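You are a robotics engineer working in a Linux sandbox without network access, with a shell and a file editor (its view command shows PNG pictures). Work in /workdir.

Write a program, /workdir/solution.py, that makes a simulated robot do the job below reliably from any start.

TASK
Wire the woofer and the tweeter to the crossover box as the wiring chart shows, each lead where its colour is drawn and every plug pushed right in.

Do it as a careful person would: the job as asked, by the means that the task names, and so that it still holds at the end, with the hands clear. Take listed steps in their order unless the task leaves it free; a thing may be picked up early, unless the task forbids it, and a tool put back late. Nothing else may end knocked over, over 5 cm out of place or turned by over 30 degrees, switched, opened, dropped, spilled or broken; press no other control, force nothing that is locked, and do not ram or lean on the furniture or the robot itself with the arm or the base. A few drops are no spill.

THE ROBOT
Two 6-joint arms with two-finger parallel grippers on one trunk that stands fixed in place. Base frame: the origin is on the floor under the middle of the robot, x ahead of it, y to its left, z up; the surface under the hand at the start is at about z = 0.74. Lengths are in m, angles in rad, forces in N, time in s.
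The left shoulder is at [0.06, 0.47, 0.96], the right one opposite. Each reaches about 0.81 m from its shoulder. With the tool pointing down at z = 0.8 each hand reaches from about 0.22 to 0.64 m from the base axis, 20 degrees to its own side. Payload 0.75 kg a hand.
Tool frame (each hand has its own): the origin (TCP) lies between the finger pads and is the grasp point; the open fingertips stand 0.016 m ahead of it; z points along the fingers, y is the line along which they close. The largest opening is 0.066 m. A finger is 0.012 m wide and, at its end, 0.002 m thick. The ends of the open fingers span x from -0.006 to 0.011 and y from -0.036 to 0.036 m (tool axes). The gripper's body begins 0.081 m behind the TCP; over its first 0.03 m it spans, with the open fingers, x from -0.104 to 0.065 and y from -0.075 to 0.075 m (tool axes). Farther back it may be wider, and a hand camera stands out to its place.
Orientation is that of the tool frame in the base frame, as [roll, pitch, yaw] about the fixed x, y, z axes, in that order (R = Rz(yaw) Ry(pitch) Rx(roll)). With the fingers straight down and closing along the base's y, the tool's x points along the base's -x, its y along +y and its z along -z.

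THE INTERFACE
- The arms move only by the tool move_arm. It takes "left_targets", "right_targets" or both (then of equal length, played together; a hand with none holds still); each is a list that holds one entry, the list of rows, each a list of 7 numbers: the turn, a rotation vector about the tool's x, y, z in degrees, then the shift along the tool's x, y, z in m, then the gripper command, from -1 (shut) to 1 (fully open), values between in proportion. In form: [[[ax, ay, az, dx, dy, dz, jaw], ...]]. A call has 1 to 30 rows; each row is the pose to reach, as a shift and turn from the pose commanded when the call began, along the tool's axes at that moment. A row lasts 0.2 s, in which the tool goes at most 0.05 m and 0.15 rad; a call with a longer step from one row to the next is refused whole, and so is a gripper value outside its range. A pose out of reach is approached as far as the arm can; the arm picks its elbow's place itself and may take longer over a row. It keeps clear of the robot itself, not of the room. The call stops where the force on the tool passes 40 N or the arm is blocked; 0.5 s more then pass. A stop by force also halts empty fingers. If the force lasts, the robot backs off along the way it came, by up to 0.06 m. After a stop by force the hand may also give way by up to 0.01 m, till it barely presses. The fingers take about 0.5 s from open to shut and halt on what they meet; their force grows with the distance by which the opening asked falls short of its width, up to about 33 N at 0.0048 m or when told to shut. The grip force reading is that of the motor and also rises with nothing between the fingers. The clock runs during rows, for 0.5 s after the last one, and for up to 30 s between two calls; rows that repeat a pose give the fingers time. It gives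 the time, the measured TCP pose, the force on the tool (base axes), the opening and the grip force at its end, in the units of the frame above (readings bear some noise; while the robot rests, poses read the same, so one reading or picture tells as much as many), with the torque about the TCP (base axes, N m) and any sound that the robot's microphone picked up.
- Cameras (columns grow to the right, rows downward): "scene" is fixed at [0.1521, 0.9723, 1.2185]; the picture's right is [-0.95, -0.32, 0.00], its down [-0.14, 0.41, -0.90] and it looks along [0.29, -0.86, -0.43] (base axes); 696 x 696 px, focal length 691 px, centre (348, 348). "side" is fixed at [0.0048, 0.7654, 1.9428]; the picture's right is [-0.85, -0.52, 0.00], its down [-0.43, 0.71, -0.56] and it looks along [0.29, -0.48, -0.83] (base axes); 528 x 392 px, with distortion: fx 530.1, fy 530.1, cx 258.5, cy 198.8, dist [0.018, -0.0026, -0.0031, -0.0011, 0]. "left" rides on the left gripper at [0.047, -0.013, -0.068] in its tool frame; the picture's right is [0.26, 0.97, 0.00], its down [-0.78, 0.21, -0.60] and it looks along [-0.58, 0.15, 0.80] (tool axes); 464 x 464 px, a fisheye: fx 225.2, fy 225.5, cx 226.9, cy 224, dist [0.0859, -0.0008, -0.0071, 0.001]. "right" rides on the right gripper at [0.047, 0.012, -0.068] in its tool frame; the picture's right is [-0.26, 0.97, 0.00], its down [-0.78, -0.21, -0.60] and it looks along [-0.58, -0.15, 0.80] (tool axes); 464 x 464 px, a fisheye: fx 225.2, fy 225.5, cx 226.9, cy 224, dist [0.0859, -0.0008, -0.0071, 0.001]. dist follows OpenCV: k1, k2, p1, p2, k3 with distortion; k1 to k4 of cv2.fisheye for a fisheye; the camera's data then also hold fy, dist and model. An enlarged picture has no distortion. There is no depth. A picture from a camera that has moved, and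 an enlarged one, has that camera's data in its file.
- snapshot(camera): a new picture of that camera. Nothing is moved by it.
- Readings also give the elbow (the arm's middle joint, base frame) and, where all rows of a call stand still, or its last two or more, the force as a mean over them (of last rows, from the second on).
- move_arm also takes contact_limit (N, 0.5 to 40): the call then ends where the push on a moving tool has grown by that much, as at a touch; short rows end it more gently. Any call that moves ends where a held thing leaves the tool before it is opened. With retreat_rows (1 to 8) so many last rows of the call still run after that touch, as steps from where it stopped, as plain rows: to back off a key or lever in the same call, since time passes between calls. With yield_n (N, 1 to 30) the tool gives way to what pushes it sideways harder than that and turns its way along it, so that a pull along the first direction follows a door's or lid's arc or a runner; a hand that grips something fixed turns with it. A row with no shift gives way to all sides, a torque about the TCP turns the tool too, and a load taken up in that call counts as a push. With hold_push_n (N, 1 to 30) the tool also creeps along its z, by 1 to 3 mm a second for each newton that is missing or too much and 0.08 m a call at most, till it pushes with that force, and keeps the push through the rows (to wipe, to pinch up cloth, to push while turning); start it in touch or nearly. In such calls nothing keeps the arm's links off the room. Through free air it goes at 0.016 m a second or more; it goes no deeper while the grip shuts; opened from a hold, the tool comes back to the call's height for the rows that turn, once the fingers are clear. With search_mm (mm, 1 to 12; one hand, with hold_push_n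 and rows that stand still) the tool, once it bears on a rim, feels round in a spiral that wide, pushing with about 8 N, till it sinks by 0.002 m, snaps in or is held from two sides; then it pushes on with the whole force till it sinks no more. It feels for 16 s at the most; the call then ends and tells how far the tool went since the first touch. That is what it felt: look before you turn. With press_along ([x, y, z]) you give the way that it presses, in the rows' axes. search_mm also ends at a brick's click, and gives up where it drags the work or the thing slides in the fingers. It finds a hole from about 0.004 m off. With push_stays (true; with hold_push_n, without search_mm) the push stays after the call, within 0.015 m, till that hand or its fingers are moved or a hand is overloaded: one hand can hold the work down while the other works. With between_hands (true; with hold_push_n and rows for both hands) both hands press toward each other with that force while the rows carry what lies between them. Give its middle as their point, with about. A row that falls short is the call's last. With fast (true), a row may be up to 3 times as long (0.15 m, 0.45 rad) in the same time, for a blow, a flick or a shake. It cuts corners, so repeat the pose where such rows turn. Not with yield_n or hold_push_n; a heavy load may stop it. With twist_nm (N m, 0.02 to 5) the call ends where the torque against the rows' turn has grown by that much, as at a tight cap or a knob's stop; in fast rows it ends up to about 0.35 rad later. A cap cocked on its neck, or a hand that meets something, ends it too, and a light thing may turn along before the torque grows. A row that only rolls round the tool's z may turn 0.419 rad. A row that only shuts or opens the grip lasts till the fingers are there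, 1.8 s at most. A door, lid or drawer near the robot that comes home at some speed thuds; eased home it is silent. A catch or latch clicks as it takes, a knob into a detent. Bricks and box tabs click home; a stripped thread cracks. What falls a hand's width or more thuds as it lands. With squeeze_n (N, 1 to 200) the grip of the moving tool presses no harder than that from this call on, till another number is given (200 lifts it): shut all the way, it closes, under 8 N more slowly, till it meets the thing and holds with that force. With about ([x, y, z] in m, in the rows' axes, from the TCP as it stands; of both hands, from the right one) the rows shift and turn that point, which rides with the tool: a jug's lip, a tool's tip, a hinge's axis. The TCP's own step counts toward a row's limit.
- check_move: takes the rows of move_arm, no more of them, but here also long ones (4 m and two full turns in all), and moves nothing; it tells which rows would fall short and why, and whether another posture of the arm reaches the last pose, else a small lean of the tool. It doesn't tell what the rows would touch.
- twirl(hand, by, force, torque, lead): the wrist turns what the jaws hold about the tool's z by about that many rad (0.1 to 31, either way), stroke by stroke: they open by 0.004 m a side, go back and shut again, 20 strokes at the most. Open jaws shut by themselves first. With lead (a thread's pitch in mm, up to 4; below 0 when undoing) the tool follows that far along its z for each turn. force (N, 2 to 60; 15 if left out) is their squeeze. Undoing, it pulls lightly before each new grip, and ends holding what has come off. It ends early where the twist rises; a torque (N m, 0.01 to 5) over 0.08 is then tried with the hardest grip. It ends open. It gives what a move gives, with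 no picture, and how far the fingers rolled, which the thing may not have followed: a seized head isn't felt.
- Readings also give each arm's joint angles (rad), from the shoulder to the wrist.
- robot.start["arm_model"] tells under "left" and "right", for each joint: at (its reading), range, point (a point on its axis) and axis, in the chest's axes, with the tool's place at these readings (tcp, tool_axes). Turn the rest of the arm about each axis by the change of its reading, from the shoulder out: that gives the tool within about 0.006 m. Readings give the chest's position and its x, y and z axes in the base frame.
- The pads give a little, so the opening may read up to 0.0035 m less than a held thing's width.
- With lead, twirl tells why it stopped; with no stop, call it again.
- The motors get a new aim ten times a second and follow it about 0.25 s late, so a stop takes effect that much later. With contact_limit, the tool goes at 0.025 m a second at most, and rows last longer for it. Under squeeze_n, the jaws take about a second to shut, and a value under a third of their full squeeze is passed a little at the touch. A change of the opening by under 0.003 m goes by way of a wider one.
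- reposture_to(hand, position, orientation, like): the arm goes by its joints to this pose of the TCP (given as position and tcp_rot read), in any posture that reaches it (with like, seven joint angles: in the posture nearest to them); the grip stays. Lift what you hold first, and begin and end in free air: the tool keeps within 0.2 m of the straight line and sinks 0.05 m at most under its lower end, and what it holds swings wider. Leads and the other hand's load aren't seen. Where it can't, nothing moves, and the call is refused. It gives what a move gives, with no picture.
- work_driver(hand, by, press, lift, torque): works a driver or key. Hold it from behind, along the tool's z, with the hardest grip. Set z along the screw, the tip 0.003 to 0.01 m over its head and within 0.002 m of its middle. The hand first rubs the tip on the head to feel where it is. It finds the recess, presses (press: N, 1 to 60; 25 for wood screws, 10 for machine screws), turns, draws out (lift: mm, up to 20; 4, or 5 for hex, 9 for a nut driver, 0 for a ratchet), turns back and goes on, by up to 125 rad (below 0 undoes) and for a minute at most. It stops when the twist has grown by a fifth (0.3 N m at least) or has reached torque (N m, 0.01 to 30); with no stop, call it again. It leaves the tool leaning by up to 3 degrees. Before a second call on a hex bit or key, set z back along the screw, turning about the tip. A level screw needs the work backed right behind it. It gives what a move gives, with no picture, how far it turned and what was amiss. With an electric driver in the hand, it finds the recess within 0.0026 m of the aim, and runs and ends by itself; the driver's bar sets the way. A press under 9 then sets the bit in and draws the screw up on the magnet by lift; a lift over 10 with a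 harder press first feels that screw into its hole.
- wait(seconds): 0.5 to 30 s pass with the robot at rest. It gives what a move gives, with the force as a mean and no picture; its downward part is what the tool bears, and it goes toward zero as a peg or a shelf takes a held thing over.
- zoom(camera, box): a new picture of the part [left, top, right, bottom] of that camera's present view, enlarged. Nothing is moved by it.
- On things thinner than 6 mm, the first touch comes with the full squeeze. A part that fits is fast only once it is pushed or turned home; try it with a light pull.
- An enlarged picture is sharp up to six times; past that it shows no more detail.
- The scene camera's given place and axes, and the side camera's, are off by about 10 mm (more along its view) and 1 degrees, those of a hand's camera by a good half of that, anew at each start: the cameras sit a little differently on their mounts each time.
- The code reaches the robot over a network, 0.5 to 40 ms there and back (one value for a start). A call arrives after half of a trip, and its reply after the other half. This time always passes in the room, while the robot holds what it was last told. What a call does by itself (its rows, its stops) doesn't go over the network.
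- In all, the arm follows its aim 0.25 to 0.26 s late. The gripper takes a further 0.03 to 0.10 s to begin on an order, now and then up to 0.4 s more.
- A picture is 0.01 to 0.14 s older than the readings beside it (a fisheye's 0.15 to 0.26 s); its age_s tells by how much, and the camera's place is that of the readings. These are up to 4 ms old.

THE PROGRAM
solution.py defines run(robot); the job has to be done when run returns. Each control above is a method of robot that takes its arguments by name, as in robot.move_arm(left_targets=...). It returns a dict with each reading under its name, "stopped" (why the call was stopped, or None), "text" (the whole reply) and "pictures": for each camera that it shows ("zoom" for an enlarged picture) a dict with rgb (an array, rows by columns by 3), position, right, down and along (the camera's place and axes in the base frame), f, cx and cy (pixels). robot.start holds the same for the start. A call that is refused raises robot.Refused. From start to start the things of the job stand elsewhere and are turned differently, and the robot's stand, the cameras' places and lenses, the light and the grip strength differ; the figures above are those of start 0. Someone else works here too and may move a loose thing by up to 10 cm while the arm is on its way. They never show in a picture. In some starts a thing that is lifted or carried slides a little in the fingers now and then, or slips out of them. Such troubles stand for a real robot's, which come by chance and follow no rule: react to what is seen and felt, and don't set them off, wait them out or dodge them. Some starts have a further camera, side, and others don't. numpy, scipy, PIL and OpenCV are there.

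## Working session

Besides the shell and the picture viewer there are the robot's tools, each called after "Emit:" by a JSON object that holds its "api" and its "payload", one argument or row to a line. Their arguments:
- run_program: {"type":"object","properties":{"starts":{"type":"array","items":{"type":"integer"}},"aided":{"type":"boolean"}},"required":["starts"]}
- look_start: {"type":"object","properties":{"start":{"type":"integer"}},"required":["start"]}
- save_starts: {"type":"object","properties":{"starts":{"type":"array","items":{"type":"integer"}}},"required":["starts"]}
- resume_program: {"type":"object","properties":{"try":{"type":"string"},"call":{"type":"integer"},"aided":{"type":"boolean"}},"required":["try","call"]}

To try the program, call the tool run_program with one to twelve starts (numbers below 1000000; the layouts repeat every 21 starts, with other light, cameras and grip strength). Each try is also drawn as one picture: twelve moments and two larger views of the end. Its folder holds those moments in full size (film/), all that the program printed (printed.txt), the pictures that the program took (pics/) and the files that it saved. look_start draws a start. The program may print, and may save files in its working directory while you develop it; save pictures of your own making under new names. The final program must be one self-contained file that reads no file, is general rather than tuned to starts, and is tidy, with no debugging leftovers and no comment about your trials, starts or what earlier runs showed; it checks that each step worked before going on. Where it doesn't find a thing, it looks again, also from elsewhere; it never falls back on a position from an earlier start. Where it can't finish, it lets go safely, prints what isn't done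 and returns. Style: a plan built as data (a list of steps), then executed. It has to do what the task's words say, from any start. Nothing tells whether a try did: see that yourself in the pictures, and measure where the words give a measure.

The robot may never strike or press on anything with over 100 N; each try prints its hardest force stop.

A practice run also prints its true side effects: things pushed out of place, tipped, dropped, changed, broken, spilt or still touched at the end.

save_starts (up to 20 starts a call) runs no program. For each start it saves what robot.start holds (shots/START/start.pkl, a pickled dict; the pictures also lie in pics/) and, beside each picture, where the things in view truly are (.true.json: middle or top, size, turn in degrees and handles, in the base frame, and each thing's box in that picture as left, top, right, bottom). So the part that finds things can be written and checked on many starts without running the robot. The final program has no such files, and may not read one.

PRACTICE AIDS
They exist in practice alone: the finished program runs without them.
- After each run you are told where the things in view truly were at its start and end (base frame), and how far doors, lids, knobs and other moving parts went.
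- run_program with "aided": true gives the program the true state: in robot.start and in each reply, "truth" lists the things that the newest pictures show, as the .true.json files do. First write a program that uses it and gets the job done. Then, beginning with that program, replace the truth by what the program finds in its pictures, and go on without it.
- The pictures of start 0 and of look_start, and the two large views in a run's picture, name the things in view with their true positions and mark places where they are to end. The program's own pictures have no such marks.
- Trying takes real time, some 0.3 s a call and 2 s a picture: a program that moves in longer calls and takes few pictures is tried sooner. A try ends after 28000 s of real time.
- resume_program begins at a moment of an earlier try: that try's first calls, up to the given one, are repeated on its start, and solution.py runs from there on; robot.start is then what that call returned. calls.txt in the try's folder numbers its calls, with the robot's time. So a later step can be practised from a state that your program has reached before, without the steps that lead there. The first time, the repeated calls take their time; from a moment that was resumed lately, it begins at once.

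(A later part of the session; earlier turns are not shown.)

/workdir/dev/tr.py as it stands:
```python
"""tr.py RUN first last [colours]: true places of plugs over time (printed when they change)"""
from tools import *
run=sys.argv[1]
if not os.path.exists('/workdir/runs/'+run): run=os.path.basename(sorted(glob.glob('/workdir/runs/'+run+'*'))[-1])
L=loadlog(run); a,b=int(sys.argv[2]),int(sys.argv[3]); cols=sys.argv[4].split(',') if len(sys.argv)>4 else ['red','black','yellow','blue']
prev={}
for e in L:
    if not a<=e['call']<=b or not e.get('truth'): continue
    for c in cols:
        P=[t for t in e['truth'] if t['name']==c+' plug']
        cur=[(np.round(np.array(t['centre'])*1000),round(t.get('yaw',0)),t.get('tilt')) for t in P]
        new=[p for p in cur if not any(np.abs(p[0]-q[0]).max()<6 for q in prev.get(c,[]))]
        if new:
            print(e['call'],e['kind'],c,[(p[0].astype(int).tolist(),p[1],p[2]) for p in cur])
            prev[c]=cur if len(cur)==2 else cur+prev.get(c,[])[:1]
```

Emit:
{"api": "run_program", "payload": {
  "starts": [44,45,46,48,49,54,55,56,57,59,60,64],
  "aided": true
}}

```text
start 44: the program ran to its end; ended at 613 s after 417 calls; force stops 0; side effects: none; picture: runs/018_start44/film.png
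truly, at the start (base frame, m): red test lead middle [0.401, 0.451, 0.743]; red plug middle [0.506, 0.498, 0.746], turned -87.0 degrees; red plug middle [0.511, 0.418, 0.746], turned -87.0 degrees; black test lead middle [0.336, 0.23, 0.743]; black plug middle [0.451, 0.234, 0.746], turned -109.0 degrees; black plug middle [0.425, 0.158, 0.746], turned -109.0 degrees; yellow test lead middle [0.355, 0.094, 0.743]; yellow plug middle [0.47, 0.098, 0.746], turned -109.0 degrees; yellow plug middle [0.444, 0.022, 0.746], turned -109.0 degrees; blue test lead middle [0.379, -0.035, 0.743]; blue plug middle [0.49, -0.061, 0.746], turned -124.0 degrees; blue plug middle [0.446, -0.128, 0.746], turned -124.0 degrees; tweeter test box middle [0.644, -0.12, 0.784], turned -94.0 degrees; crossover box middle [0.65, 0.135, 0.782], turned -90.0 degrees; woofer test box middle [0.637, 0.381, 0.784], turned -93.0 degrees
truly, at the end (base frame, m): red test lead middle [0.461, 0.317, 0.761]; red plug middle [0.554, 0.411, 0.78], turned -93.0 degrees; red plug middle [0.565, 0.225, 0.78], turned -90.0 degrees; black test lead middle [0.46, 0.267, 0.759]; black plug middle [0.551, 0.36, 0.78], turned -93.0 degrees; black plug middle [0.565, 0.173, 0.78], turned -90.0 degrees; yellow test lead middle [0.469, -0.016, 0.762]; yellow plug middle [0.565, 0.097, 0.78], turned -90.0 degrees; yellow plug middle [0.557, -0.139, 0.78], turned -95.0 degrees; blue test lead middle [0.46, -0.016, 0.759]; blue plug middle [0.565, 0.045, 0.78], turned -90.0 degrees; blue plug middle [0.561, -0.087, 0.78], turned -94.0 degrees; thumb nut middle [0.41, -0.435, 0.747], turned -90.0 degrees; thumb nut middle [0.44, -0.51, 0.747], turned -90.0 degrees; grey coil middle [0.49, -0.425, 0.749], turned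 -65.0 degrees; thumb nut middle [0.51, -0.51, 0.747], turned -90.0 degrees
All eight plugs are right in.

start 45: the program ran to its end; ended at 626 s after 425 calls; force stops 0; side effects: none; picture: runs/018_start45/film.png
truly, at the start (base frame, m): red test lead middle [0.316, 0.106, 0.743]; red plug middle [0.404, 0.18, 0.746], turned -70.0 degrees; red plug middle [0.431, 0.104, 0.746], turned -70.0 degrees; black test lead middle [0.272, -0.023, 0.743]; black plug middle [0.384, -0.003, 0.746], turned -97.0 degrees; black plug middle [0.372, -0.085, 0.747], turned -104.0 degrees; yellow test lead middle [0.32, -0.128, 0.743]; yellow plug middle [0.431, -0.126, 0.746], turned -110.0 degrees; yellow plug middle [0.411, -0.205, 0.746], turned -111.0 degrees; blue test lead middle [0.284, -0.259, 0.743]; blue plug middle [0.398, -0.251, 0.746], turned -106.0 degrees; blue plug middle [0.376, -0.328, 0.746], turned -106.0 degrees; tweeter test box middle [0.595, -0.325, 0.784], turned -93.0 degrees; woofer test box middle [0.6, 0.185, 0.784], turned -90.0 degrees; crossover box middle [0.588, -0.069, 0.782], turned -89.0 degrees
truly, at the end (base frame, m): red test lead middle [0.414, 0.12, 0.759]; red plug middle [0.514, 0.211, 0.78], turned -90.0 degrees; red plug middle [0.511, 0.028, 0.78], turned -92.0 degrees; black test lead middle [0.412, 0.07, 0.759]; black plug middle [0.514, 0.159, 0.78], turned -90.0 degrees; black plug middle [0.509, -0.024, 0.78], turned -92.0 degrees; yellow test lead middle [0.418, -0.222, 0.763]; yellow plug middle [0.507, -0.1, 0.78], turned -92.0 degrees; yellow plug middle [0.508, -0.347, 0.78], turned -93.0 degrees; blue test lead middle [0.404, -0.222, 0.761]; blue plug middle [0.505, -0.152,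 0.78], turned -92.0 degrees; blue plug middle [0.51, -0.295, 0.78], turned -93.0 degrees; new diaphragm middle [0.385, 0.555, 0.748], turned -98.0 degrees; thumb nut middle [0.36, -0.635, 0.747], turned -90.0 degrees; grey coil middle [0.44, -0.625, 0.749], turned -65.0 degrees; reject tray middle [0.525, 0.535, 0.752], turned -90.0 degrees
All eight plugs are right in.

start 46: the program ran to its end; ended at 619 s after 417 calls; force stops 0; side effects: none; picture: runs/018_start46/film.png
truly, at the start (base frame, m): red test lead middle [0.316, 0.208, 0.743]; red plug middle [0.402, 0.284, 0.746], turned -69.0 degrees; red plug middle [0.431, 0.21, 0.746], turned -69.0 degrees; black test lead middle [0.29, 0.05, 0.743]; black plug middle [0.391, 0.104, 0.746], turned -82.0 degrees; black plug middle [0.403, 0.025, 0.746], turned -82.0 degrees; yellow test lead middle [0.329, -0.106, 0.743]; yellow plug middle [0.408, -0.023, 0.746], turned -64.0 degrees; yellow plug middle [0.443, -0.094, 0.746], turned -64.0 degrees; blue test lead middle [0.294, -0.243, 0.743]; blue plug middle [0.402, -0.204, 0.746], turned -90.0 degrees; blue plug middle [0.401, -0.284, 0.746], turned -90.0 degrees; woofer test box middle [0.577, 0.272, 0.784], turned -90.0 degrees; crossover box middle [0.583, 0.024, 0.782], turned -88.0 degrees; tweeter test box middle [0.585, -0.221, 0.784], turned -84.0 degrees
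truly, at the end (base frame, m): red test lead middle [0.395, 0.203, 0.759]; red plug middle [0.49, 0.297, 0.78], turned -89.0 degrees; red plug middle [0.496, 0.111, 0.78], turned -88.0 degrees; black test lead middle [0.395, 0.152, 0.762]; black plug middle [0.491, 0.245, 0.78], turned -89.0 degrees; black plug middle [0.498, 0.059, 0.78], turned -88.0 degrees; yellow test lead middle [0.411, -0.139, 0.764]; yellow plug middle [0.5, -0.017, 0.78], turned -88.0 degrees; yellow plug middle [0.502, -0.255, 0.78], turned -84.0 degrees; blue test lead middle [0.396, -0.139, 0.76]; blue plug middle [0.502, -0.069, 0.78], turned -88.0 degrees; blue plug middle [0.497, -0.204, 0.78], turned -84.0 degrees; thumb nut middle [0.36, -0.535, 0.747], turned -90.0 degrees; grey coil middle [0.44, -0.525, 0.749], turned -65.0 degrees; thumb nut middle [0.39, -0.61, 0.747], turned -90.0 degrees; new diaphragm middle [0.385, 0.655, 0.748], turned -98.0 degrees
All eight plugs are right in.

start 48: the program ran to its end; ended at 646 s after 412 calls; force stops 0; side effects: none; picture: runs/018_start48/film.png
truly, at the start (base frame, m): red test lead middle [0.354, 0.295, 0.745]; red plug middle [0.432, 0.381, 0.746], turned -65.0 degrees; red plug middle [0.467, 0.309, 0.746], turned -61.0 degrees; black test lead middle [0.362, 0.241, 0.743]; black plug middle [0.477, 0.236, 0.746], turned -112.0 degrees; black plug middle [0.446, 0.162, 0.746], turned -113.0 degrees; yellow test lead middle [0.366, 0.015, 0.743]; yellow plug middle [0.475, 0.05, 0.746], turned -93.0 degrees; yellow plug middle [0.472, -0.03, 0.746], turned -93.0 degrees; blue test lead middle [0.366, -0.144, 0.743]; blue plug middle [0.468, -0.09, 0.746], turned -82.0 degrees; blue plug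 middle [0.478, -0.169, 0.746], turned -82.0 degrees; woofer test box middle [0.63, 0.389, 0.784], turned -91.0 degrees
truly, at the end (base frame, m): red test lead middle [0.457, 0.318, 0.759]; red plug middle [0.544, 0.416, 0.78], turned -90.0 degrees; red plug middle [0.563, 0.225, 0.78], turned -90.0 degrees; black test lead middle [0.456, 0.266, 0.759]; black plug middle [0.544, 0.364, 0.78], turned -91.0 degrees; black plug middle [0.564, 0.173, 0.78], turned -90.0 degrees; yellow test lead middle [0.471, -0.022, 0.761]; yellow plug middle [0.564, 0.097, 0.78], turned -90.0 degrees; yellow plug middle [0.556, -0.148, 0.78], turned -96.0 degrees; blue test lead middle [0.46, -0.04, 0.763]; blue plug middle [0.564, 0.045, 0.78], turned -89.0 degrees; blue plug middle [0.561, -0.096, 0.78], turned -95.0 degrees; thumb nut middle [0.41, -0.435, 0.747], turned -90.0 degrees; thumb nut middle [0.44, -0.51, 0.747], turned -90.0 degrees; grey coil middle [0.49, -0.425, 0.749], turned -65.0 degrees; thumb nut middle [0.51, -0.51, 0.747], turned -90.0 degrees
All eight plugs are right in.

start 49: the program ran to its end; ended at 709 s after 448 calls; force stops 0; side effects: none; picture: runs/018_start49/film.png
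truly, at the start (base frame, m): red test lead middle [0.333, 0.431, 0.743]; red plug middle [0.448, 0.436, 0.746], turned -108.0 degrees; red plug middle [0.424, 0.36, 0.746], turned -108.0 degrees; black test lead middle [0.308, 0.213, 0.743]; black plug middle [0.423, 0.218, 0.746], turned -108.0 degrees; black plug middle [0.398, 0.142, 0.746], turned -108.0 degrees; yellow test lead middle [0.295, 0.07, 0.743]; yellow plug middle [0.409, 0.082, 0.746], turned -105.0 degrees; yellow plug middle [0.389, 0.005, 0.746], turned -104.0 degrees; blue test lead middle [0.295, -0.148, 0.743]; blue plug middle [0.41, -0.139, 0.746], turned -106.0 degrees; blue plug middle [0.388, -0.216, 0.746], turned -106.0 degrees; woofer test box middle [0.588, 0.325, 0.784], turned -98.0 degrees; crossover box middle [0.6, 0.085, 0.782], turned -90.0 degrees; tweeter test box middle [0.587, -0.155, 0.784], turned -99.0 degrees
truly, at the end (base frame, m): red test lead middle [0.414, 0.271, 0.761]; red plug middle [0.509, 0.363, 0.78], turned -98.0 degrees; red plug middle [0.514, 0.175, 0.78], turned -90.0 degrees; black test lead middle [0.411, 0.22, 0.759]; black plug middle [0.501, 0.312, 0.78], turned -98.0 degrees; black plug middle [0.514, 0.123, 0.78], turned -90.0 degrees; yellow test lead middle [0.411, -0.054, 0.758]; yellow plug middle [0.514, 0.046, 0.78], turned -89.0 degrees; yellow plug middle [0.498, -0.167, 0.78], turned -99.0 degrees; blue test lead middle [0.479, -0.126, 0.804]; blue plug middle [0.514, -0.005, 0.78], turned -90.0 degrees; blue plug middle [0.423, -0.268, 0.747], turned -27.0 degrees; thumb nut middle [0.36, -0.485, 0.747], turned -90.0 degrees; grey coil middle [0.44, -0.475, 0.749], turned -65.0 degrees; thumb nut middle [0.39, -0.56, 0.747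], turned -90.0 degrees; thumb nut middle [0.46, -0.56, 0.747], turned -90.0 degrees
the blue plug in tweeter +: no hand can take the blue plug as it lies
the blue plug in tweeter +: no hand can take the blue plug as it lies
the blue plug in tweeter +: no hand can take the blue plug as it lies
the blue plug in tweeter +: no hand can take the blue plug as it lies
the blue plug in tweeter +: no hand can take the blue plug as it lies
the blue plug in tweeter +: no hand can take the blue plug as it lies
the blue plug in tweeter +: no hand can take the blue plug as it lies
the blue plug in tweeter +: no hand can take the blue plug as it lies
the blue plug in tweeter +: no hand can take the blue plug as it lies
the blue plug in tweeter +: no hand can take the blue plug as it lies
the blue plug in tweeter +: no hand can take the blue plug as it lies
the blue plug in tweeter +: no hand can take the blue plug as it lies
Not done: the plugs for tweeter +

start 54: the program ran to its end; ended at 608 s after 416 calls; force stops 0; side effects: none; picture: runs/018_start54/film.png
truly, at the start (base frame, m): red test lead middle [0.257, 0.286, 0.743]; red plug middle [0.371, 0.278, 0.746], turned -114.0 degrees; red plug middle [0.338, 0.205, 0.746], turned -114.0 degrees; black test lead middle [0.246, 0.054, 0.744]; black plug middle [0.343, 0.114, 0.746], turned -78.0 degrees; black plug middle [0.359, 0.037, 0.746], turned -79.0 degrees; yellow test lead middle [0.256, -0.032, 0.744]; yellow plug middle [0.367, -0.051, 0.746], turned -117.0 degrees; yellow plug middle [0.332, -0.12, 0.746], turned -121.0 degrees; blue test lead middle [0.287, -0.18, 0.743]; blue plug middle [0.401, -0.194, 0.746], turned -117.0 degrees; blue plug middle [0.364, -0.265, 0.746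], turned -117.0 degrees; crossover box middle [0.534, -0.027, 0.782], turned -93.0 degrees; tweeter test box middle [0.547, -0.264, 0.784], turned -90.0 degrees; woofer test box middle [0.523, 0.225, 0.784], turned -93.0 degrees
truly, at the end (base frame, m): red test lead middle [0.352, 0.157, 0.76]; red plug middle [0.439, 0.255, 0.78], turned -93.0 degrees; red plug middle [0.459, 0.064, 0.78], turned -91.0 degrees; black test lead middle [0.384, 0.064, 0.772]; black plug middle [0.436, 0.203, 0.78], turned -92.0 degrees; black plug middle [0.458, 0.012, 0.78], turned -90.0 degrees; yellow test lead middle [0.38, -0.149, 0.779]; yellow plug middle [0.457, -0.064, 0.78], turned -92.0 degrees; yellow plug middle [0.461, -0.29, 0.78], turned -91.0 degrees; blue test lead middle [0.356, -0.18, 0.757]; blue plug middle [0.457, -0.116, 0.78], turned -91.0 degrees; blue plug middle [0.461, -0.238, 0.78], turned -90.0 degrees; thumb nut middle [0.31, -0.585, 0.747], turned -90.0 degrees; grey coil middle [0.39, -0.575, 0.749], turned -65.0 degrees; new diaphragm middle [0.335, 0.605, 0.748], turned -98.0 degrees; cream coil middle [0.485, -0.555, 0.753], turned -105.0 degrees
All eight plugs are right in.

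start 55: the program ran to its end; ended at 738 s after 470 calls; force stops 0; side effects: none; picture: runs/018_start55/film.png
truly, at the start (base frame, m): red test lead middle [0.283, 0.229, 0.743]; red plug middle [0.377, 0.295, 0.746], turned -75.0 degrees; red plug middle [0.397, 0.218, 0.746], turned -75.0 degrees; black test lead middle [0.324, 0.027, 0.744]; black plug middle [0.397, 0.115, 0.746], turned -58.0 degrees; black plug middle [0.431, 0.056, 0.746], turned -55.0 degrees; yellow test lead middle [0.341, -0.081, 0.744]; yellow plug middle [0.435, -0.023, 0.746], turned -82.0 degrees; yellow plug middle [0.458, -0.098, 0.746], turned -78.0 degrees; blue test lead middle [0.255, -0.135, 0.742]; blue plug middle [0.357, -0.08, 0.746], turned -78.0 degrees; blue plug middle [0.367, -0.158, 0.746], turned -82.0 degrees; tweeter test box middle [0.575, -0.218, 0.784], turned -90.0 degrees; crossover box middle [0.588, 0.024, 0.782], turned -87.0 degrees; woofer test box middle [0.59, 0.289, 0.784], turned -83.0 degrees
truly, at the end (base frame, m): red test lead middle [0.462, 0.146, 0.783]; red plug middle [0.501, 0.302, 0.78], turned -79.0 degrees; red plug middle [0.5, 0.109, 0.78], turned -84.0 degrees; black test lead middle [0.41, 0.152, 0.756]; black plug middle [0.508, 0.252, 0.78], turned -82.0 degrees; black plug middle [0.502, 0.058, 0.78], turned -88.0 degrees; yellow test lead middle [0.46, -0.083, 0.78]; yellow plug middle [0.507, -0.017, 0.78], turned -89.0 degrees; yellow plug middle [0.489, -0.243, 0.78], turned -93.0 degrees; blue test lead middle [0.395, -0.128, 0.761]; blue plug middle [0.509, -0.07, 0.78], turned -87.0 degrees; blue plug middle [0.489, -0.193, 0.78], turned -90.0 degrees; thumb nut middle [0.36, -0.535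, 0.747], turned -90.0 degrees; grey coil middle [0.44, -0.525, 0.749], turned -65.0 degrees; thumb nut middle [0.39, -0.61, 0.747], turned -90.0 degrees; thumb nut middle [0.46, -0.61, 0.747], turned -90.0 degrees
the red plug in LOW +: the fingers do not get round the red plug
the black plug in LOW -: the black plug is not where it lay
All eight plugs are right in.

start 56: the program ran to its end; ended at 625 s after 418 calls; force stops 0; side effects: none; picture: runs/018_start56/film.png
truly, at the start (base frame, m): red test lead middle [0.32, 0.371, 0.743]; red plug middle [0.435, 0.377, 0.746], turned -107.0 degrees; red plug middle [0.411, 0.301, 0.746], turned -107.0 degrees; black test lead middle [0.361, 0.194, 0.743]; black plug middle [0.468, 0.236, 0.746], turned -89.0 degrees; black plug middle [0.469, 0.156, 0.746], turned -89.0 degrees; yellow test lead middle [0.333, -0.011, 0.743]; yellow plug middle [0.428, 0.056, 0.746], turned -75.0 degrees; yellow plug middle [0.447, -0.024, 0.746], turned -75.0 degrees; blue test lead middle [0.339, -0.076, 0.744]; blue plug middle [0.454, -0.087, 0.746], turned -115.0 degrees; blue plug middle [0.419, -0.159, 0.746], turned -116.0 degrees; tweeter test box middle [0.636, -0.172, 0.784], turned -97.0 degrees; woofer test box middle [0.65, 0.335, 0.784], turned -90.0 degrees; crossover box middle [0.65, 0.091, 0.782], turned -90.0 degrees
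truly, at the end (base frame, m): red test lead middle [0.464, 0.272, 0.76]; red plug middle [0.564, 0.361, 0.78], turned -90.0 degrees; red plug middle [0.564, 0.181, 0.78], turned -90.0 degrees; black test lead middle [0.465, 0.219, 0.759]; black plug middle [0.564, 0.309, 0.78], turned -90.0 degrees; black plug middle [0.564, 0.129, 0.78], turned -90.0 degrees; yellow test lead middle [0.465, -0.066, 0.763]; yellow plug middle [0.564, 0.053, 0.78], turned -89.0 degrees; yellow plug middle [0.548, -0.188, 0.78], turned -97.0 degrees; blue test lead middle [0.46, -0.045, 0.757]; blue plug middle [0.565, 0.001, 0.78], turned -90.0 degrees; blue plug middle [0.554, -0.137, 0.78], turned -96.0 degrees; thumb nut middle [0.41, -0.485, 0.747], turned -90.0 degrees; thumb nut middle [0.44, -0.56, 0.747], turned -90.0 degrees; grey coil middle [0.49, -0.475, 0.749], turned -65.0 degrees; thumb nut middle [0.51, -0.56, 0.747], turned -90.0 degrees
All eight plugs are right in.

start 57: the program ran to its end; ended at 639 s after 426 calls; force stops 0; side effects: none; picture: runs/018_start57/film.png
truly, at the start (base frame, m): red test lead middle [0.314, 0.176, 0.743]; red plug middle [0.406, 0.244, 0.746], turned -74.0 degrees; red plug middle [0.429, 0.168, 0.746], turned -74.0 degrees; black test lead middle [0.292, -0.039, 0.744]; black plug middle [0.38, 0.038, 0.746], turned -68.0 degrees; black plug middle [0.405, -0.039, 0.746], turned -70.0 degrees; yellow test lead middle [0.328, -0.123, 0.743]; yellow plug middle [0.442, -0.11, 0.746], turned -104.0 degrees; yellow plug middle [0.423, -0.188, 0.746], turned -104.0 degrees; blue test lead middle [0.332, -0.408, 0.743]; blue plug middle [0.427, -0.344, 0.746], turned -76.0 degrees; blue plug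 middle [0.446, -0.421, 0.746], turned -76.0 degrees; woofer test box middle [0.58, 0.182, 0.784], turned -90.0 degrees; crossover box middle [0.588, -0.054, 0.782], turned -87.0 degrees
truly, at the end (base frame, m): red test lead middle [0.398, 0.116, 0.759]; red plug middle [0.494, 0.208, 0.78], turned -90.0 degrees; red plug middle [0.499, 0.032, 0.78], turned -87.0 degrees; black test lead middle [0.398, 0.066, 0.759]; black plug middle [0.494, 0.156, 0.78], turned -90.0 degrees; black plug middle [0.502, -0.02, 0.78], turned -87.0 degrees; yellow test lead middle [0.41, -0.214, 0.763]; yellow plug middle [0.506, -0.096, 0.78], turned -87.0 degrees; yellow plug middle [0.495, -0.339, 0.78], turned -95.0 degrees; blue test lead middle [0.4, -0.213, 0.76]; blue plug middle [0.509, -0.148, 0.78], turned -87.0 degrees; blue plug middle [0.5, -0.287, 0.78], turned -95.0 degrees; new diaphragm middle [0.385, 0.555, 0.748], turned -98.0 degrees; thumb nut middle [0.36, -0.635, 0.747], turned -90.0 degrees; grey coil middle [0.44, -0.625, 0.749], turned -65.0 degrees; reject tray middle [0.525, 0.535, 0.752], turned -90.0 degrees
All eight plugs are right in.

start 59: the program ran to its end; ended at 823 s after 548 calls; force stops 0; side effects: none; picture: runs/018_start59/film.png
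truly, at the start (base frame, m): red test lead middle [0.293, 0.222, 0.743]; red plug middle [0.373, 0.304, 0.746], turned -65.0 degrees; red plug middle [0.407, 0.232, 0.746], turned -65.0 degrees; black test lead middle [0.358, 0.101, 0.743]; black plug middle [0.452, 0.166, 0.746], turned -76.0 degrees; black plug middle [0.472, 0.089, 0.746], turned -76.0 degrees; yellow test lead middle [0.317, -0.056, 0.743]; yellow plug middle [0.423, -0.011, 0.746], turned -87.0 degrees; yellow plug middle [0.427, -0.09, 0.746], turned -87.0 degrees; blue test lead middle [0.308, -0.203, 0.743]; blue plug middle [0.422, -0.212, 0.746], turned -115.0 degrees; blue plug middle [0.389, -0.285, 0.746], turned -115.0 degrees; tweeter test box middle [0.584, -0.221, 0.784], turned -90.0 degrees; crossover box middle [0.6, 0.035, 0.782], turned -90.0 degrees; woofer test box middle [0.593, 0.276, 0.784], turned -89.0 degrees
truly, at the end (base frame, m): red test lead middle [0.412, 0.217, 0.759]; red plug middle [0.507, 0.3, 0.78], turned -88.0 degrees; red plug middle [0.514, 0.125, 0.78], turned -90.0 degrees; black test lead middle [0.411, 0.161, 0.758]; black plug middle [0.508, 0.248, 0.78], turned -88.0 degrees; black plug middle [0.514, 0.072, 0.78], turned -89.0 degrees; yellow test lead middle [0.417, -0.121, 0.761]; yellow plug middle [0.514, -0.004, 0.78], turned -90.0 degrees; yellow plug middle [0.498, -0.246, 0.78], turned -90.0 degrees; blue test lead middle [0.403, -0.133, 0.763]; blue plug middle [0.515, -0.056, 0.78], turned -90.0 degrees; blue plug middle [0.498, -0.195, 0.78], turned -90.0 degrees; thumb nut middle [0.36, -0.535, 0.747], turned -90.0 degrees; grey coil middle [0.44, -0.525, 0.749], turned -65.0 degrees; thumb nut middle [0.39, -0.61, 0.747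], turned -90.0 degrees; thumb nut middle [0.46, -0.61, 0.747], turned -90.0 degrees
the black plug in LOW -: no hand can take the black plug as it lies
the black plug in LOW -: no hand can take the black plug as it lies
the black plug in LOW -: no hand can take the black plug as it lies
the black plug in LOW -: no hand can take the black plug as it lies
the blue plug in HIGH -: the blue plug is not right in the socket HIGH -
All eight plugs are right in.

start 60: the program ran to its end; ended at 611 s after 414 calls; force stops 0; side effects: none; picture: runs/018_start60/film.png
truly, at the start (base frame, m): red test lead middle [0.272, 0.303, 0.743]; red plug middle [0.352, 0.385, 0.746], turned -65.0 degrees; red plug middle [0.386, 0.313, 0.746], turned -65.0 degrees; black test lead middle [0.314, 0.108, 0.744]; black plug middle [0.403, 0.182, 0.746], turned -70.0 degrees; black plug middle [0.427, 0.104, 0.746], turned -71.0 degrees; yellow test lead middle [0.361, 0.042, 0.743]; yellow plug middle [0.474, 0.02, 0.746], turned -121.0 degrees; yellow plug middle [0.432, -0.048, 0.746], turned -121.0 degrees; blue test lead middle [0.35, -0.216, 0.743]; blue plug middle [0.463, -0.197, 0.746], turned -101.0 degrees; blue plug middle [0.448, -0.275, 0.746], turned -101.0 degrees; tweeter test box middle [0.593, -0.159, 0.784], turned -89.0 degrees; crossover box middle [0.6, 0.085, 0.782], turned -90.0 degrees
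truly, at the end (base frame, m): red test lead middle [0.402, 0.248, 0.761]; red plug middle [0.493, 0.338, 0.78], turned -85.0 degrees; red plug middle [0.514, 0.175, 0.78], turned -90.0 degrees; black test lead middle [0.404, 0.2, 0.759]; black plug middle [0.497, 0.286, 0.78], turned -85.0 degrees; black plug middle [0.514, 0.123, 0.78], turned -90.0 degrees; yellow test lead middle [0.421, -0.069, 0.762]; yellow plug middle [0.514, 0.047, 0.78], turned -90.0 degrees; yellow plug middle [0.512, -0.186, 0.78], turned -89.0 degrees; blue test lead middle [0.408, -0.068, 0.761]; blue plug middle [0.514, -0.005, 0.78], turned -90.0 degrees; blue plug middle [0.511, -0.134, 0.78], turned -89.0 degrees; thumb nut middle [0.36, -0.485, 0.747], turned -90.0 degrees; grey coil middle [0.44, -0.475, 0.749], turned -65.0 degrees; thumb nut middle [0.39, -0.56, 0.747], turned -90.0 degrees; thumb nut middle [0.46, -0.56, 0.747], turned -90.0 degrees
All eight plugs are right in.

start 64: the program ran to its end; ended at 588 s after 388 calls; force stops 0; side effects: none; picture: runs/018_start64/film.png
truly, at the start (base frame, m): red test lead middle [0.306, 0.188, 0.743]; red plug middle [0.399, 0.24, 0.746], turned -81.0 degrees; red plug middle [0.427, 0.166, 0.746], turned -85.0 degrees; black test lead middle [0.311, 0.172, 0.744]; black plug middle [0.423, 0.202, 0.746], turned -98.0 degrees; black plug middle [0.413, 0.121, 0.746], turned -95.0 degrees; yellow test lead middle [0.301, -0.121, 0.743]; yellow plug middle [0.391, -0.049, 0.746], turned -72.0 degrees; yellow plug middle [0.416, -0.125, 0.746], turned -72.0 degrees; blue test lead middle [0.283, -0.309, 0.743]; blue plug middle [0.364, -0.227, 0.746], turned -65.0 degrees; blue plug middle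 [0.397, -0.3, 0.746], turned -65.0 degrees; crossover box middle [0.546, -0.009, 0.782], turned -89.0 degrees; tweeter test box middle [0.532, -0.273, 0.784], turned -94.0 degrees; woofer test box middle [0.548, 0.228, 0.784], turned -92.0 degrees
truly, at the end (base frame, m): red test lead middle [0.378, 0.128, 0.782]; red plug middle [0.463, 0.256, 0.78], turned -91.0 degrees; red plug middle [0.458, 0.079, 0.78], turned -89.0 degrees; black test lead middle [0.361, 0.114, 0.79]; black plug middle [0.461, 0.204, 0.78], turned -91.0 degrees; black plug middle [0.459, 0.027, 0.78], turned -89.0 degrees; yellow test lead middle [0.364, -0.166, 0.761]; yellow plug middle [0.461, -0.049, 0.78], turned -89.0 degrees; yellow plug middle [0.444, -0.293, 0.78], turned -94.0 degrees; blue test lead middle [0.352, -0.164, 0.758]; blue plug middle [0.462, -0.101, 0.78], turned -89.0 degrees; blue plug middle [0.448, -0.241, 0.78], turned -94.0 degrees; thumb nut middle [0.31, -0.585, 0.747], turned -90.0 degrees; grey coil middle [0.39, -0.575, 0.749], turned -65.0 degrees; new diaphragm middle [0.335, 0.605, 0.748], turned -98.0 degrees; cream coil middle [0.485, -0.555, 0.753], turned -105.0 degrees
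All eight plugs are right in.
```

```bash
cd /workdir/dev; python3 tl.py 018_start49 | tail -75 | cut -c1-140 | head -48; python3 tr.py 018_start49 0 500 blue; echo; python3 tl.py 018_start59 | cut -c1-140 | grep -v "a look at" | head -70
```

```text
    387 gap 6  0.00 [0. 0. 0. 0. 0. 0.]
    387 gap 7  0.90 [ 0.4 -0.1  0.  -4.2  0.  -0.9]
387 t=581 a look at HIGH
    390 gap 4  0.98 [ -0.1  -0.2   0.  -15.1  -0.1   0.6]
    390 gap 5  0.97 [ 0.  -0.   0.2 25.2  0.1 -0.1]
390 t=591 a look at LOW
    392 gap 2  0.98 [-0.   0.2  0.1 -4.8  0.2 -0.1]
    392 gap 3  0.89 [ 0.2  0.1  0.1 -0.5 -0.1 -0.3]
392 t=594 a look at woofer
    394 gap 0  0.98 [-0.1 -0.1  0.  -4.2  0.   0.3]
    394 gap 1  0.94 [ 0.  -0.1  0.  -0.4 -0.2  0.2]
394 t=597 the black plug in woofer -
394 t=597 the black plug in LOW -
394 t=597 the red plug in LOW +
394 t=597 the red plug in woofer +
394 t=597 the blue plug in HIGH -
394 t=597 the yellow plug in tweeter -
394 t=597 the yellow plug in HIGH +
394 t=597 the blue plug in tweeter +
    397 hold right cost 134.82 lean 0 pitch 26 skew -24 op 25 at [ 425. -268.] -117
    397 TROUBLE the blue plug in tweeter +: no hand can take the blue plug as it lies
399 t=611 the blue plug in tweeter +
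    401 hold right cost 132.15 lean 0 pitch 26 skew -24 op 25 at [ 425. -268.] -117
    401 TROUBLE the blue plug in tweeter +: no hand can take the blue plug as it lies
403 t=617 the blue plug in tweeter +
    405 hold right cost 134.33 lean 0 pitch 26 skew -24 op 25 at [ 425. -268.] -117
    405 TROUBLE the blue plug in tweeter +: no hand can take the blue plug as it lies
407 t=624 the blue plug in tweeter +
    409 hold right cost 135.72 lean 0 pitch 26 skew -24 op 25 at [ 425. -268.] -117
    409 TROUBLE the blue plug in tweeter +: no hand can take the blue plug as it lies
411 t=631 a look at tweeter
    413 gap 6  0.00 [ 0.  0. -0.  0. -0.  0.]
    413 gap 7  0.92 [ 0.4 -0.   0.  -2.7  0.1 -0.8]
413 t=634 a look at HIGH
    416 gap 4  0.98 [ -0.2  -0.2   0.  -15.8  -0.2   0.7]
    416 gap 5  0.95 [-0.2 -0.   0.2 25.5  0.2 -0. ]
416 t=644 a look at LOW
    418 gap 2  0.94 [ 0.   0.2  0.1 -3.2  0.1 -0. ]
    418 gap 3  0.95 [ 0.3  0.1 -0.  -1.6 -0.1 -0.4]
418 t=648 a look at woofer
    420 gap 0  0.94 [-0.1 -0.   0.  -4.8  0.   0.3]
    420 gap 1  0.92 [ 0.  -0.1  0.  -1.5 -0.2  0. ]
420 t=651 the black plug in woofer -
420 t=651 the black plug in LOW -
420 t=651 the red plug in LOW +
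420 t=651 the red plug in woofer +
420 t=651 the blue plug in HIGH -
420 t=651 the yellow plug in tweeter -
1 send blue [([410, -139, 746], -106, 90), ([388, -216, 746], -106, 90)]
234 send blue [([363, -128, 787], -106, 91), ([388, -216, 746], -106, 90)]
236 send blue [([462, -5, 855], -90, 91), ([390, -213, 747], -147, 90)]
237 send blue [([498, -7, 854], -90, 91), ([391, -211, 747], -156, 90)]
239 send blue [([475, -3, 780], -89, 91), ([395, -209, 746], -158, 90)]
241 send blue [([483, -5, 779], -90, 91), ([395, -209, 746], -157, 90)]
243 send blue [([491, -5, 780], -90, 91), ([395, -209, 746], -156, 90)]
246 send blue [([498, -4, 779], -90, 91), ([395, -209, 746], -156, 90)]
250 send blue [([506, -5, 780], -90, 91), ([395, -209, 746], -156, 90)]
258 send blue [([513, -5, 779], -90, 92), ([395, -209, 746], -156, 90)]
275 send blue [([514, -5, 780], -90, 91), ([373, -147, 746], -149, 90)]
277 send blue [([514, -6, 781], -88, 88), ([398, -248, 748], -177, 80)]
278 send blue [([514, -6, 781], -88, 88), ([406, -251, 750], 173, 73)]
280 send blue [([514, -5, 780], -89, 90), ([400, -280, 746], -179, 90)]
301 send blue [([514, -5, 780], -90, 90), ([406, -281, 747], 168, 90)]
307 send blue [([514, -5, 780], -90, 90), ([423, -268, 747], -27, 90)]

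0 t=0 the hand cameras
4 t=8 the boxes
32 t=55 the chart
34 t=61 the leads
43 t=103 the red plug in woofer +
    46 hold left cost 0.10 lean -0 pitch 16 skew 0 op 25 at [363. 307.] 27
    62-83 run->[-2.3  1.6  0.4] push n=18 end [23.5  0.5 -2.4] F [-20.   2.   5.] minFx -20 owed 19.2
    88 gap 0  0.95 [-0.2  0.1  0.  -2.3  0.1 -0.4]
88 t=170 the black plug in LOW -
    92 hold left cost 95.87 lean 0 pitch 37 skew 24 op 25 at [527. -56.] -89
    92 TROUBLE the black plug in LOW -: no hand can take the black plug as it lies
94 t=192 the black plug in LOW -
    96 hold left cost 96.57 lean 0 pitch 37 skew 24 op 25 at [527. -44.] -88
    96 TROUBLE the black plug in LOW -: no hand can take the black plug as it lies
98 t=199 the black plug in LOW -
    100 hold left cost 101.02 lean 0 pitch 37 skew 24 op 25 at [527. -59.] -88
    100 TROUBLE the black plug in LOW -: no hand can take the black plug as it lies
102 t=207 the black plug in LOW -
    104 hold left cost 90.72 lean 0 pitch 37 skew 24 op 25 at [527. -42.] -88
    104 TROUBLE the black plug in LOW -: no hand can take the black plug as it lies
106 t=214 the red plug in LOW +
    108 hold left cost 0.17 lean -0 pitch 16 skew 0 op 25 at [406. 238.] -13
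    124-142 run->[-1.7 -0.9  0.8] push n=15 end [18.1  0.5  0.2] F [-14.   4.   4.] minFx -14 owed 17.8
    147 gap 2  0.94 [ 0.1 -0.1  0.  -1.2 -0.1  0.2]
147 t=266 the black plug in woofer -
    149 hold left cost 0.09 lean -0 pitch 16 skew 0 op 25 at [434. 169.] 16
    165-181 run->[-2.3 -0.4  1.2] push n=13 end [18.2  0.4 -0.4] F [-15.   3.   6.] minFx -15 owed 12.0
    186 gap 1  0.86 [ 0.   0.2  0.   2.6 -0.2  0.3]
186 t=316 the yellow plug in HIGH +
    188 hold left cost 0.49 lean -20 pitch 21 skew 0 op 25 at [420.  -5.] 5
    204-224 run->[-2.5  1.2  0.4] push n=17 end [18.4 -0.8 -1.8] F [-18.   8.   5.] minFx -18 owed 21.6
    229 gap 4  0.91 [ -1.1  -0.1   0.  -10.5  -0.    0. ]
    232-243 run->[17.7  0.1  0.7] push n=8 end [19.6 -0.7 -1.6] F [-19.  13.   8.] minFx -19 owed 17.6
    248 gap 4  0.90 [-0.  -0.1 -0.1  6.5 -0.   0. ]
248 t=394 the blue plug in HIGH -
    251 hold right cost 0.22 lean 10 pitch 21 skew 0 op 25 at [ 422. -205.] -23
    267-289 run->[-1.4  0.   0.5] push n=19 end [19.1  1.7 -5.4] F [-21.  -8.   5.] minFx -21 owed 27.0
    294 gap 5  0.94 [-5.5  0.  -0.  -2.1  0.2 -0.1]
    297-313 run->[13.3  1.3  0.3] push n=13 end [19.8  1.5 -5.1] F [-21.  -8.   5.] minFx -21 owed 25.5
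    318 gap 5  0.94 [-4.7  0.1 -0.  -3.7  0.3 -0.4]
    321-336 run->[13.  -0.2 -0.7] push n=12 end [19.2  1.7 -5.3] F [-21.  -9.   6.] minFx -21 owed 24.1
    341 gap 5  0.99 [-3.8  0.2 -0.  -3.3  0.3 -0.5]
    341 TROUBLE the blue plug in HIGH -: the blue plug is not right in the socket HIGH -
343 t=520 the blue plug in HIGH -
    345 gap 5  0.93 [-3.8  0.2 -0.  -4.1  0.3 -0.4]
    354 lay [440. -52. 782.] -> [440. -52.]
    360 hold right cost 0.22 lean 10 pitch 21 skew 0 op 25 at [443. -46.] 10
    376-396 run->[-1.2  1.6  0.8] push n=17 end [20.9  0.9 -1.2] F [-23. -11.   7.] minFx -23 owed 20.3
    401 gap 5  0.92 [-0.   0.4 -0.  -4.1  0.2 -1. ]
401 t=603 the blue plug in tweeter +
    403 hold right cost 0.09 lean 0 pitch 16 skew 0 op 25 at [ 402. -255.] -66
    419-437 run->[-2.4  0.5  0.8] push n=15 end [18.8  0.6 -1. ] F [-18.  -2.   6.] minFx -18 owed 16.3
    442 gap 6  1.00 [-0.2  0.1  0.   4.8  0.3 -0.3]
442 t=661 the yellow plug in tweeter -
    444 hold right cost 0.09 lean 0 pitch 16 skew 0 op 25 at [427. -82.] -16
    460-478 run->[-2.3  0.1 -0.4] push n=15 end [19.   0.1 -1.6] F [-19.  -2.   5.] minFx -19 owed 16.3
    483 gap 7  0.95 [-0.1  0.2  0.   1.1  0.  -0.5]
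    485 gap 6  1.00 [-0.   0.2  0.   1.1  0.1  0.2]
    485 gap 7  0.88 [  0.3   0.   -0.1 -11.1   0.1  -0.9]
    488 gap 4  0.98 [ -0.2   0.2   0.2 -23.6   0.2  -0.1]
    488 gap 5  0.95 [-0.1 -0.1  0.2 16.2  0.1 -0.1]
    490 gap 2  0.94 [ 0.   0.2  0.1 -2.3 -0.1 -0.1]
    490 gap 3  0.03 [ 0.1  0.1 -0.   1.  -0.  -0.1]
    492 gap 0  0.97 [ 0.2  0.   0.  -3.5  0.1 -0. ]
    492 gap 1  0.76 [-0.2 -0.   0.  -3.2  0.1 -0.6]
492 t=732 the red plug in woofer +
492 t=732 the black plug in LOW -
    494 hold left cost 0.46 lean -0 pitch 21 skew -24 op 25 at [469. 103.] -24
    498 follow  black 0.67 [ 1.4  0.7 -0.2 -0.5  1.   0.1]
    501 follow  black 0.63 [ 3.  -1.  -2.3 -5.1 -0.9  0.8]
```

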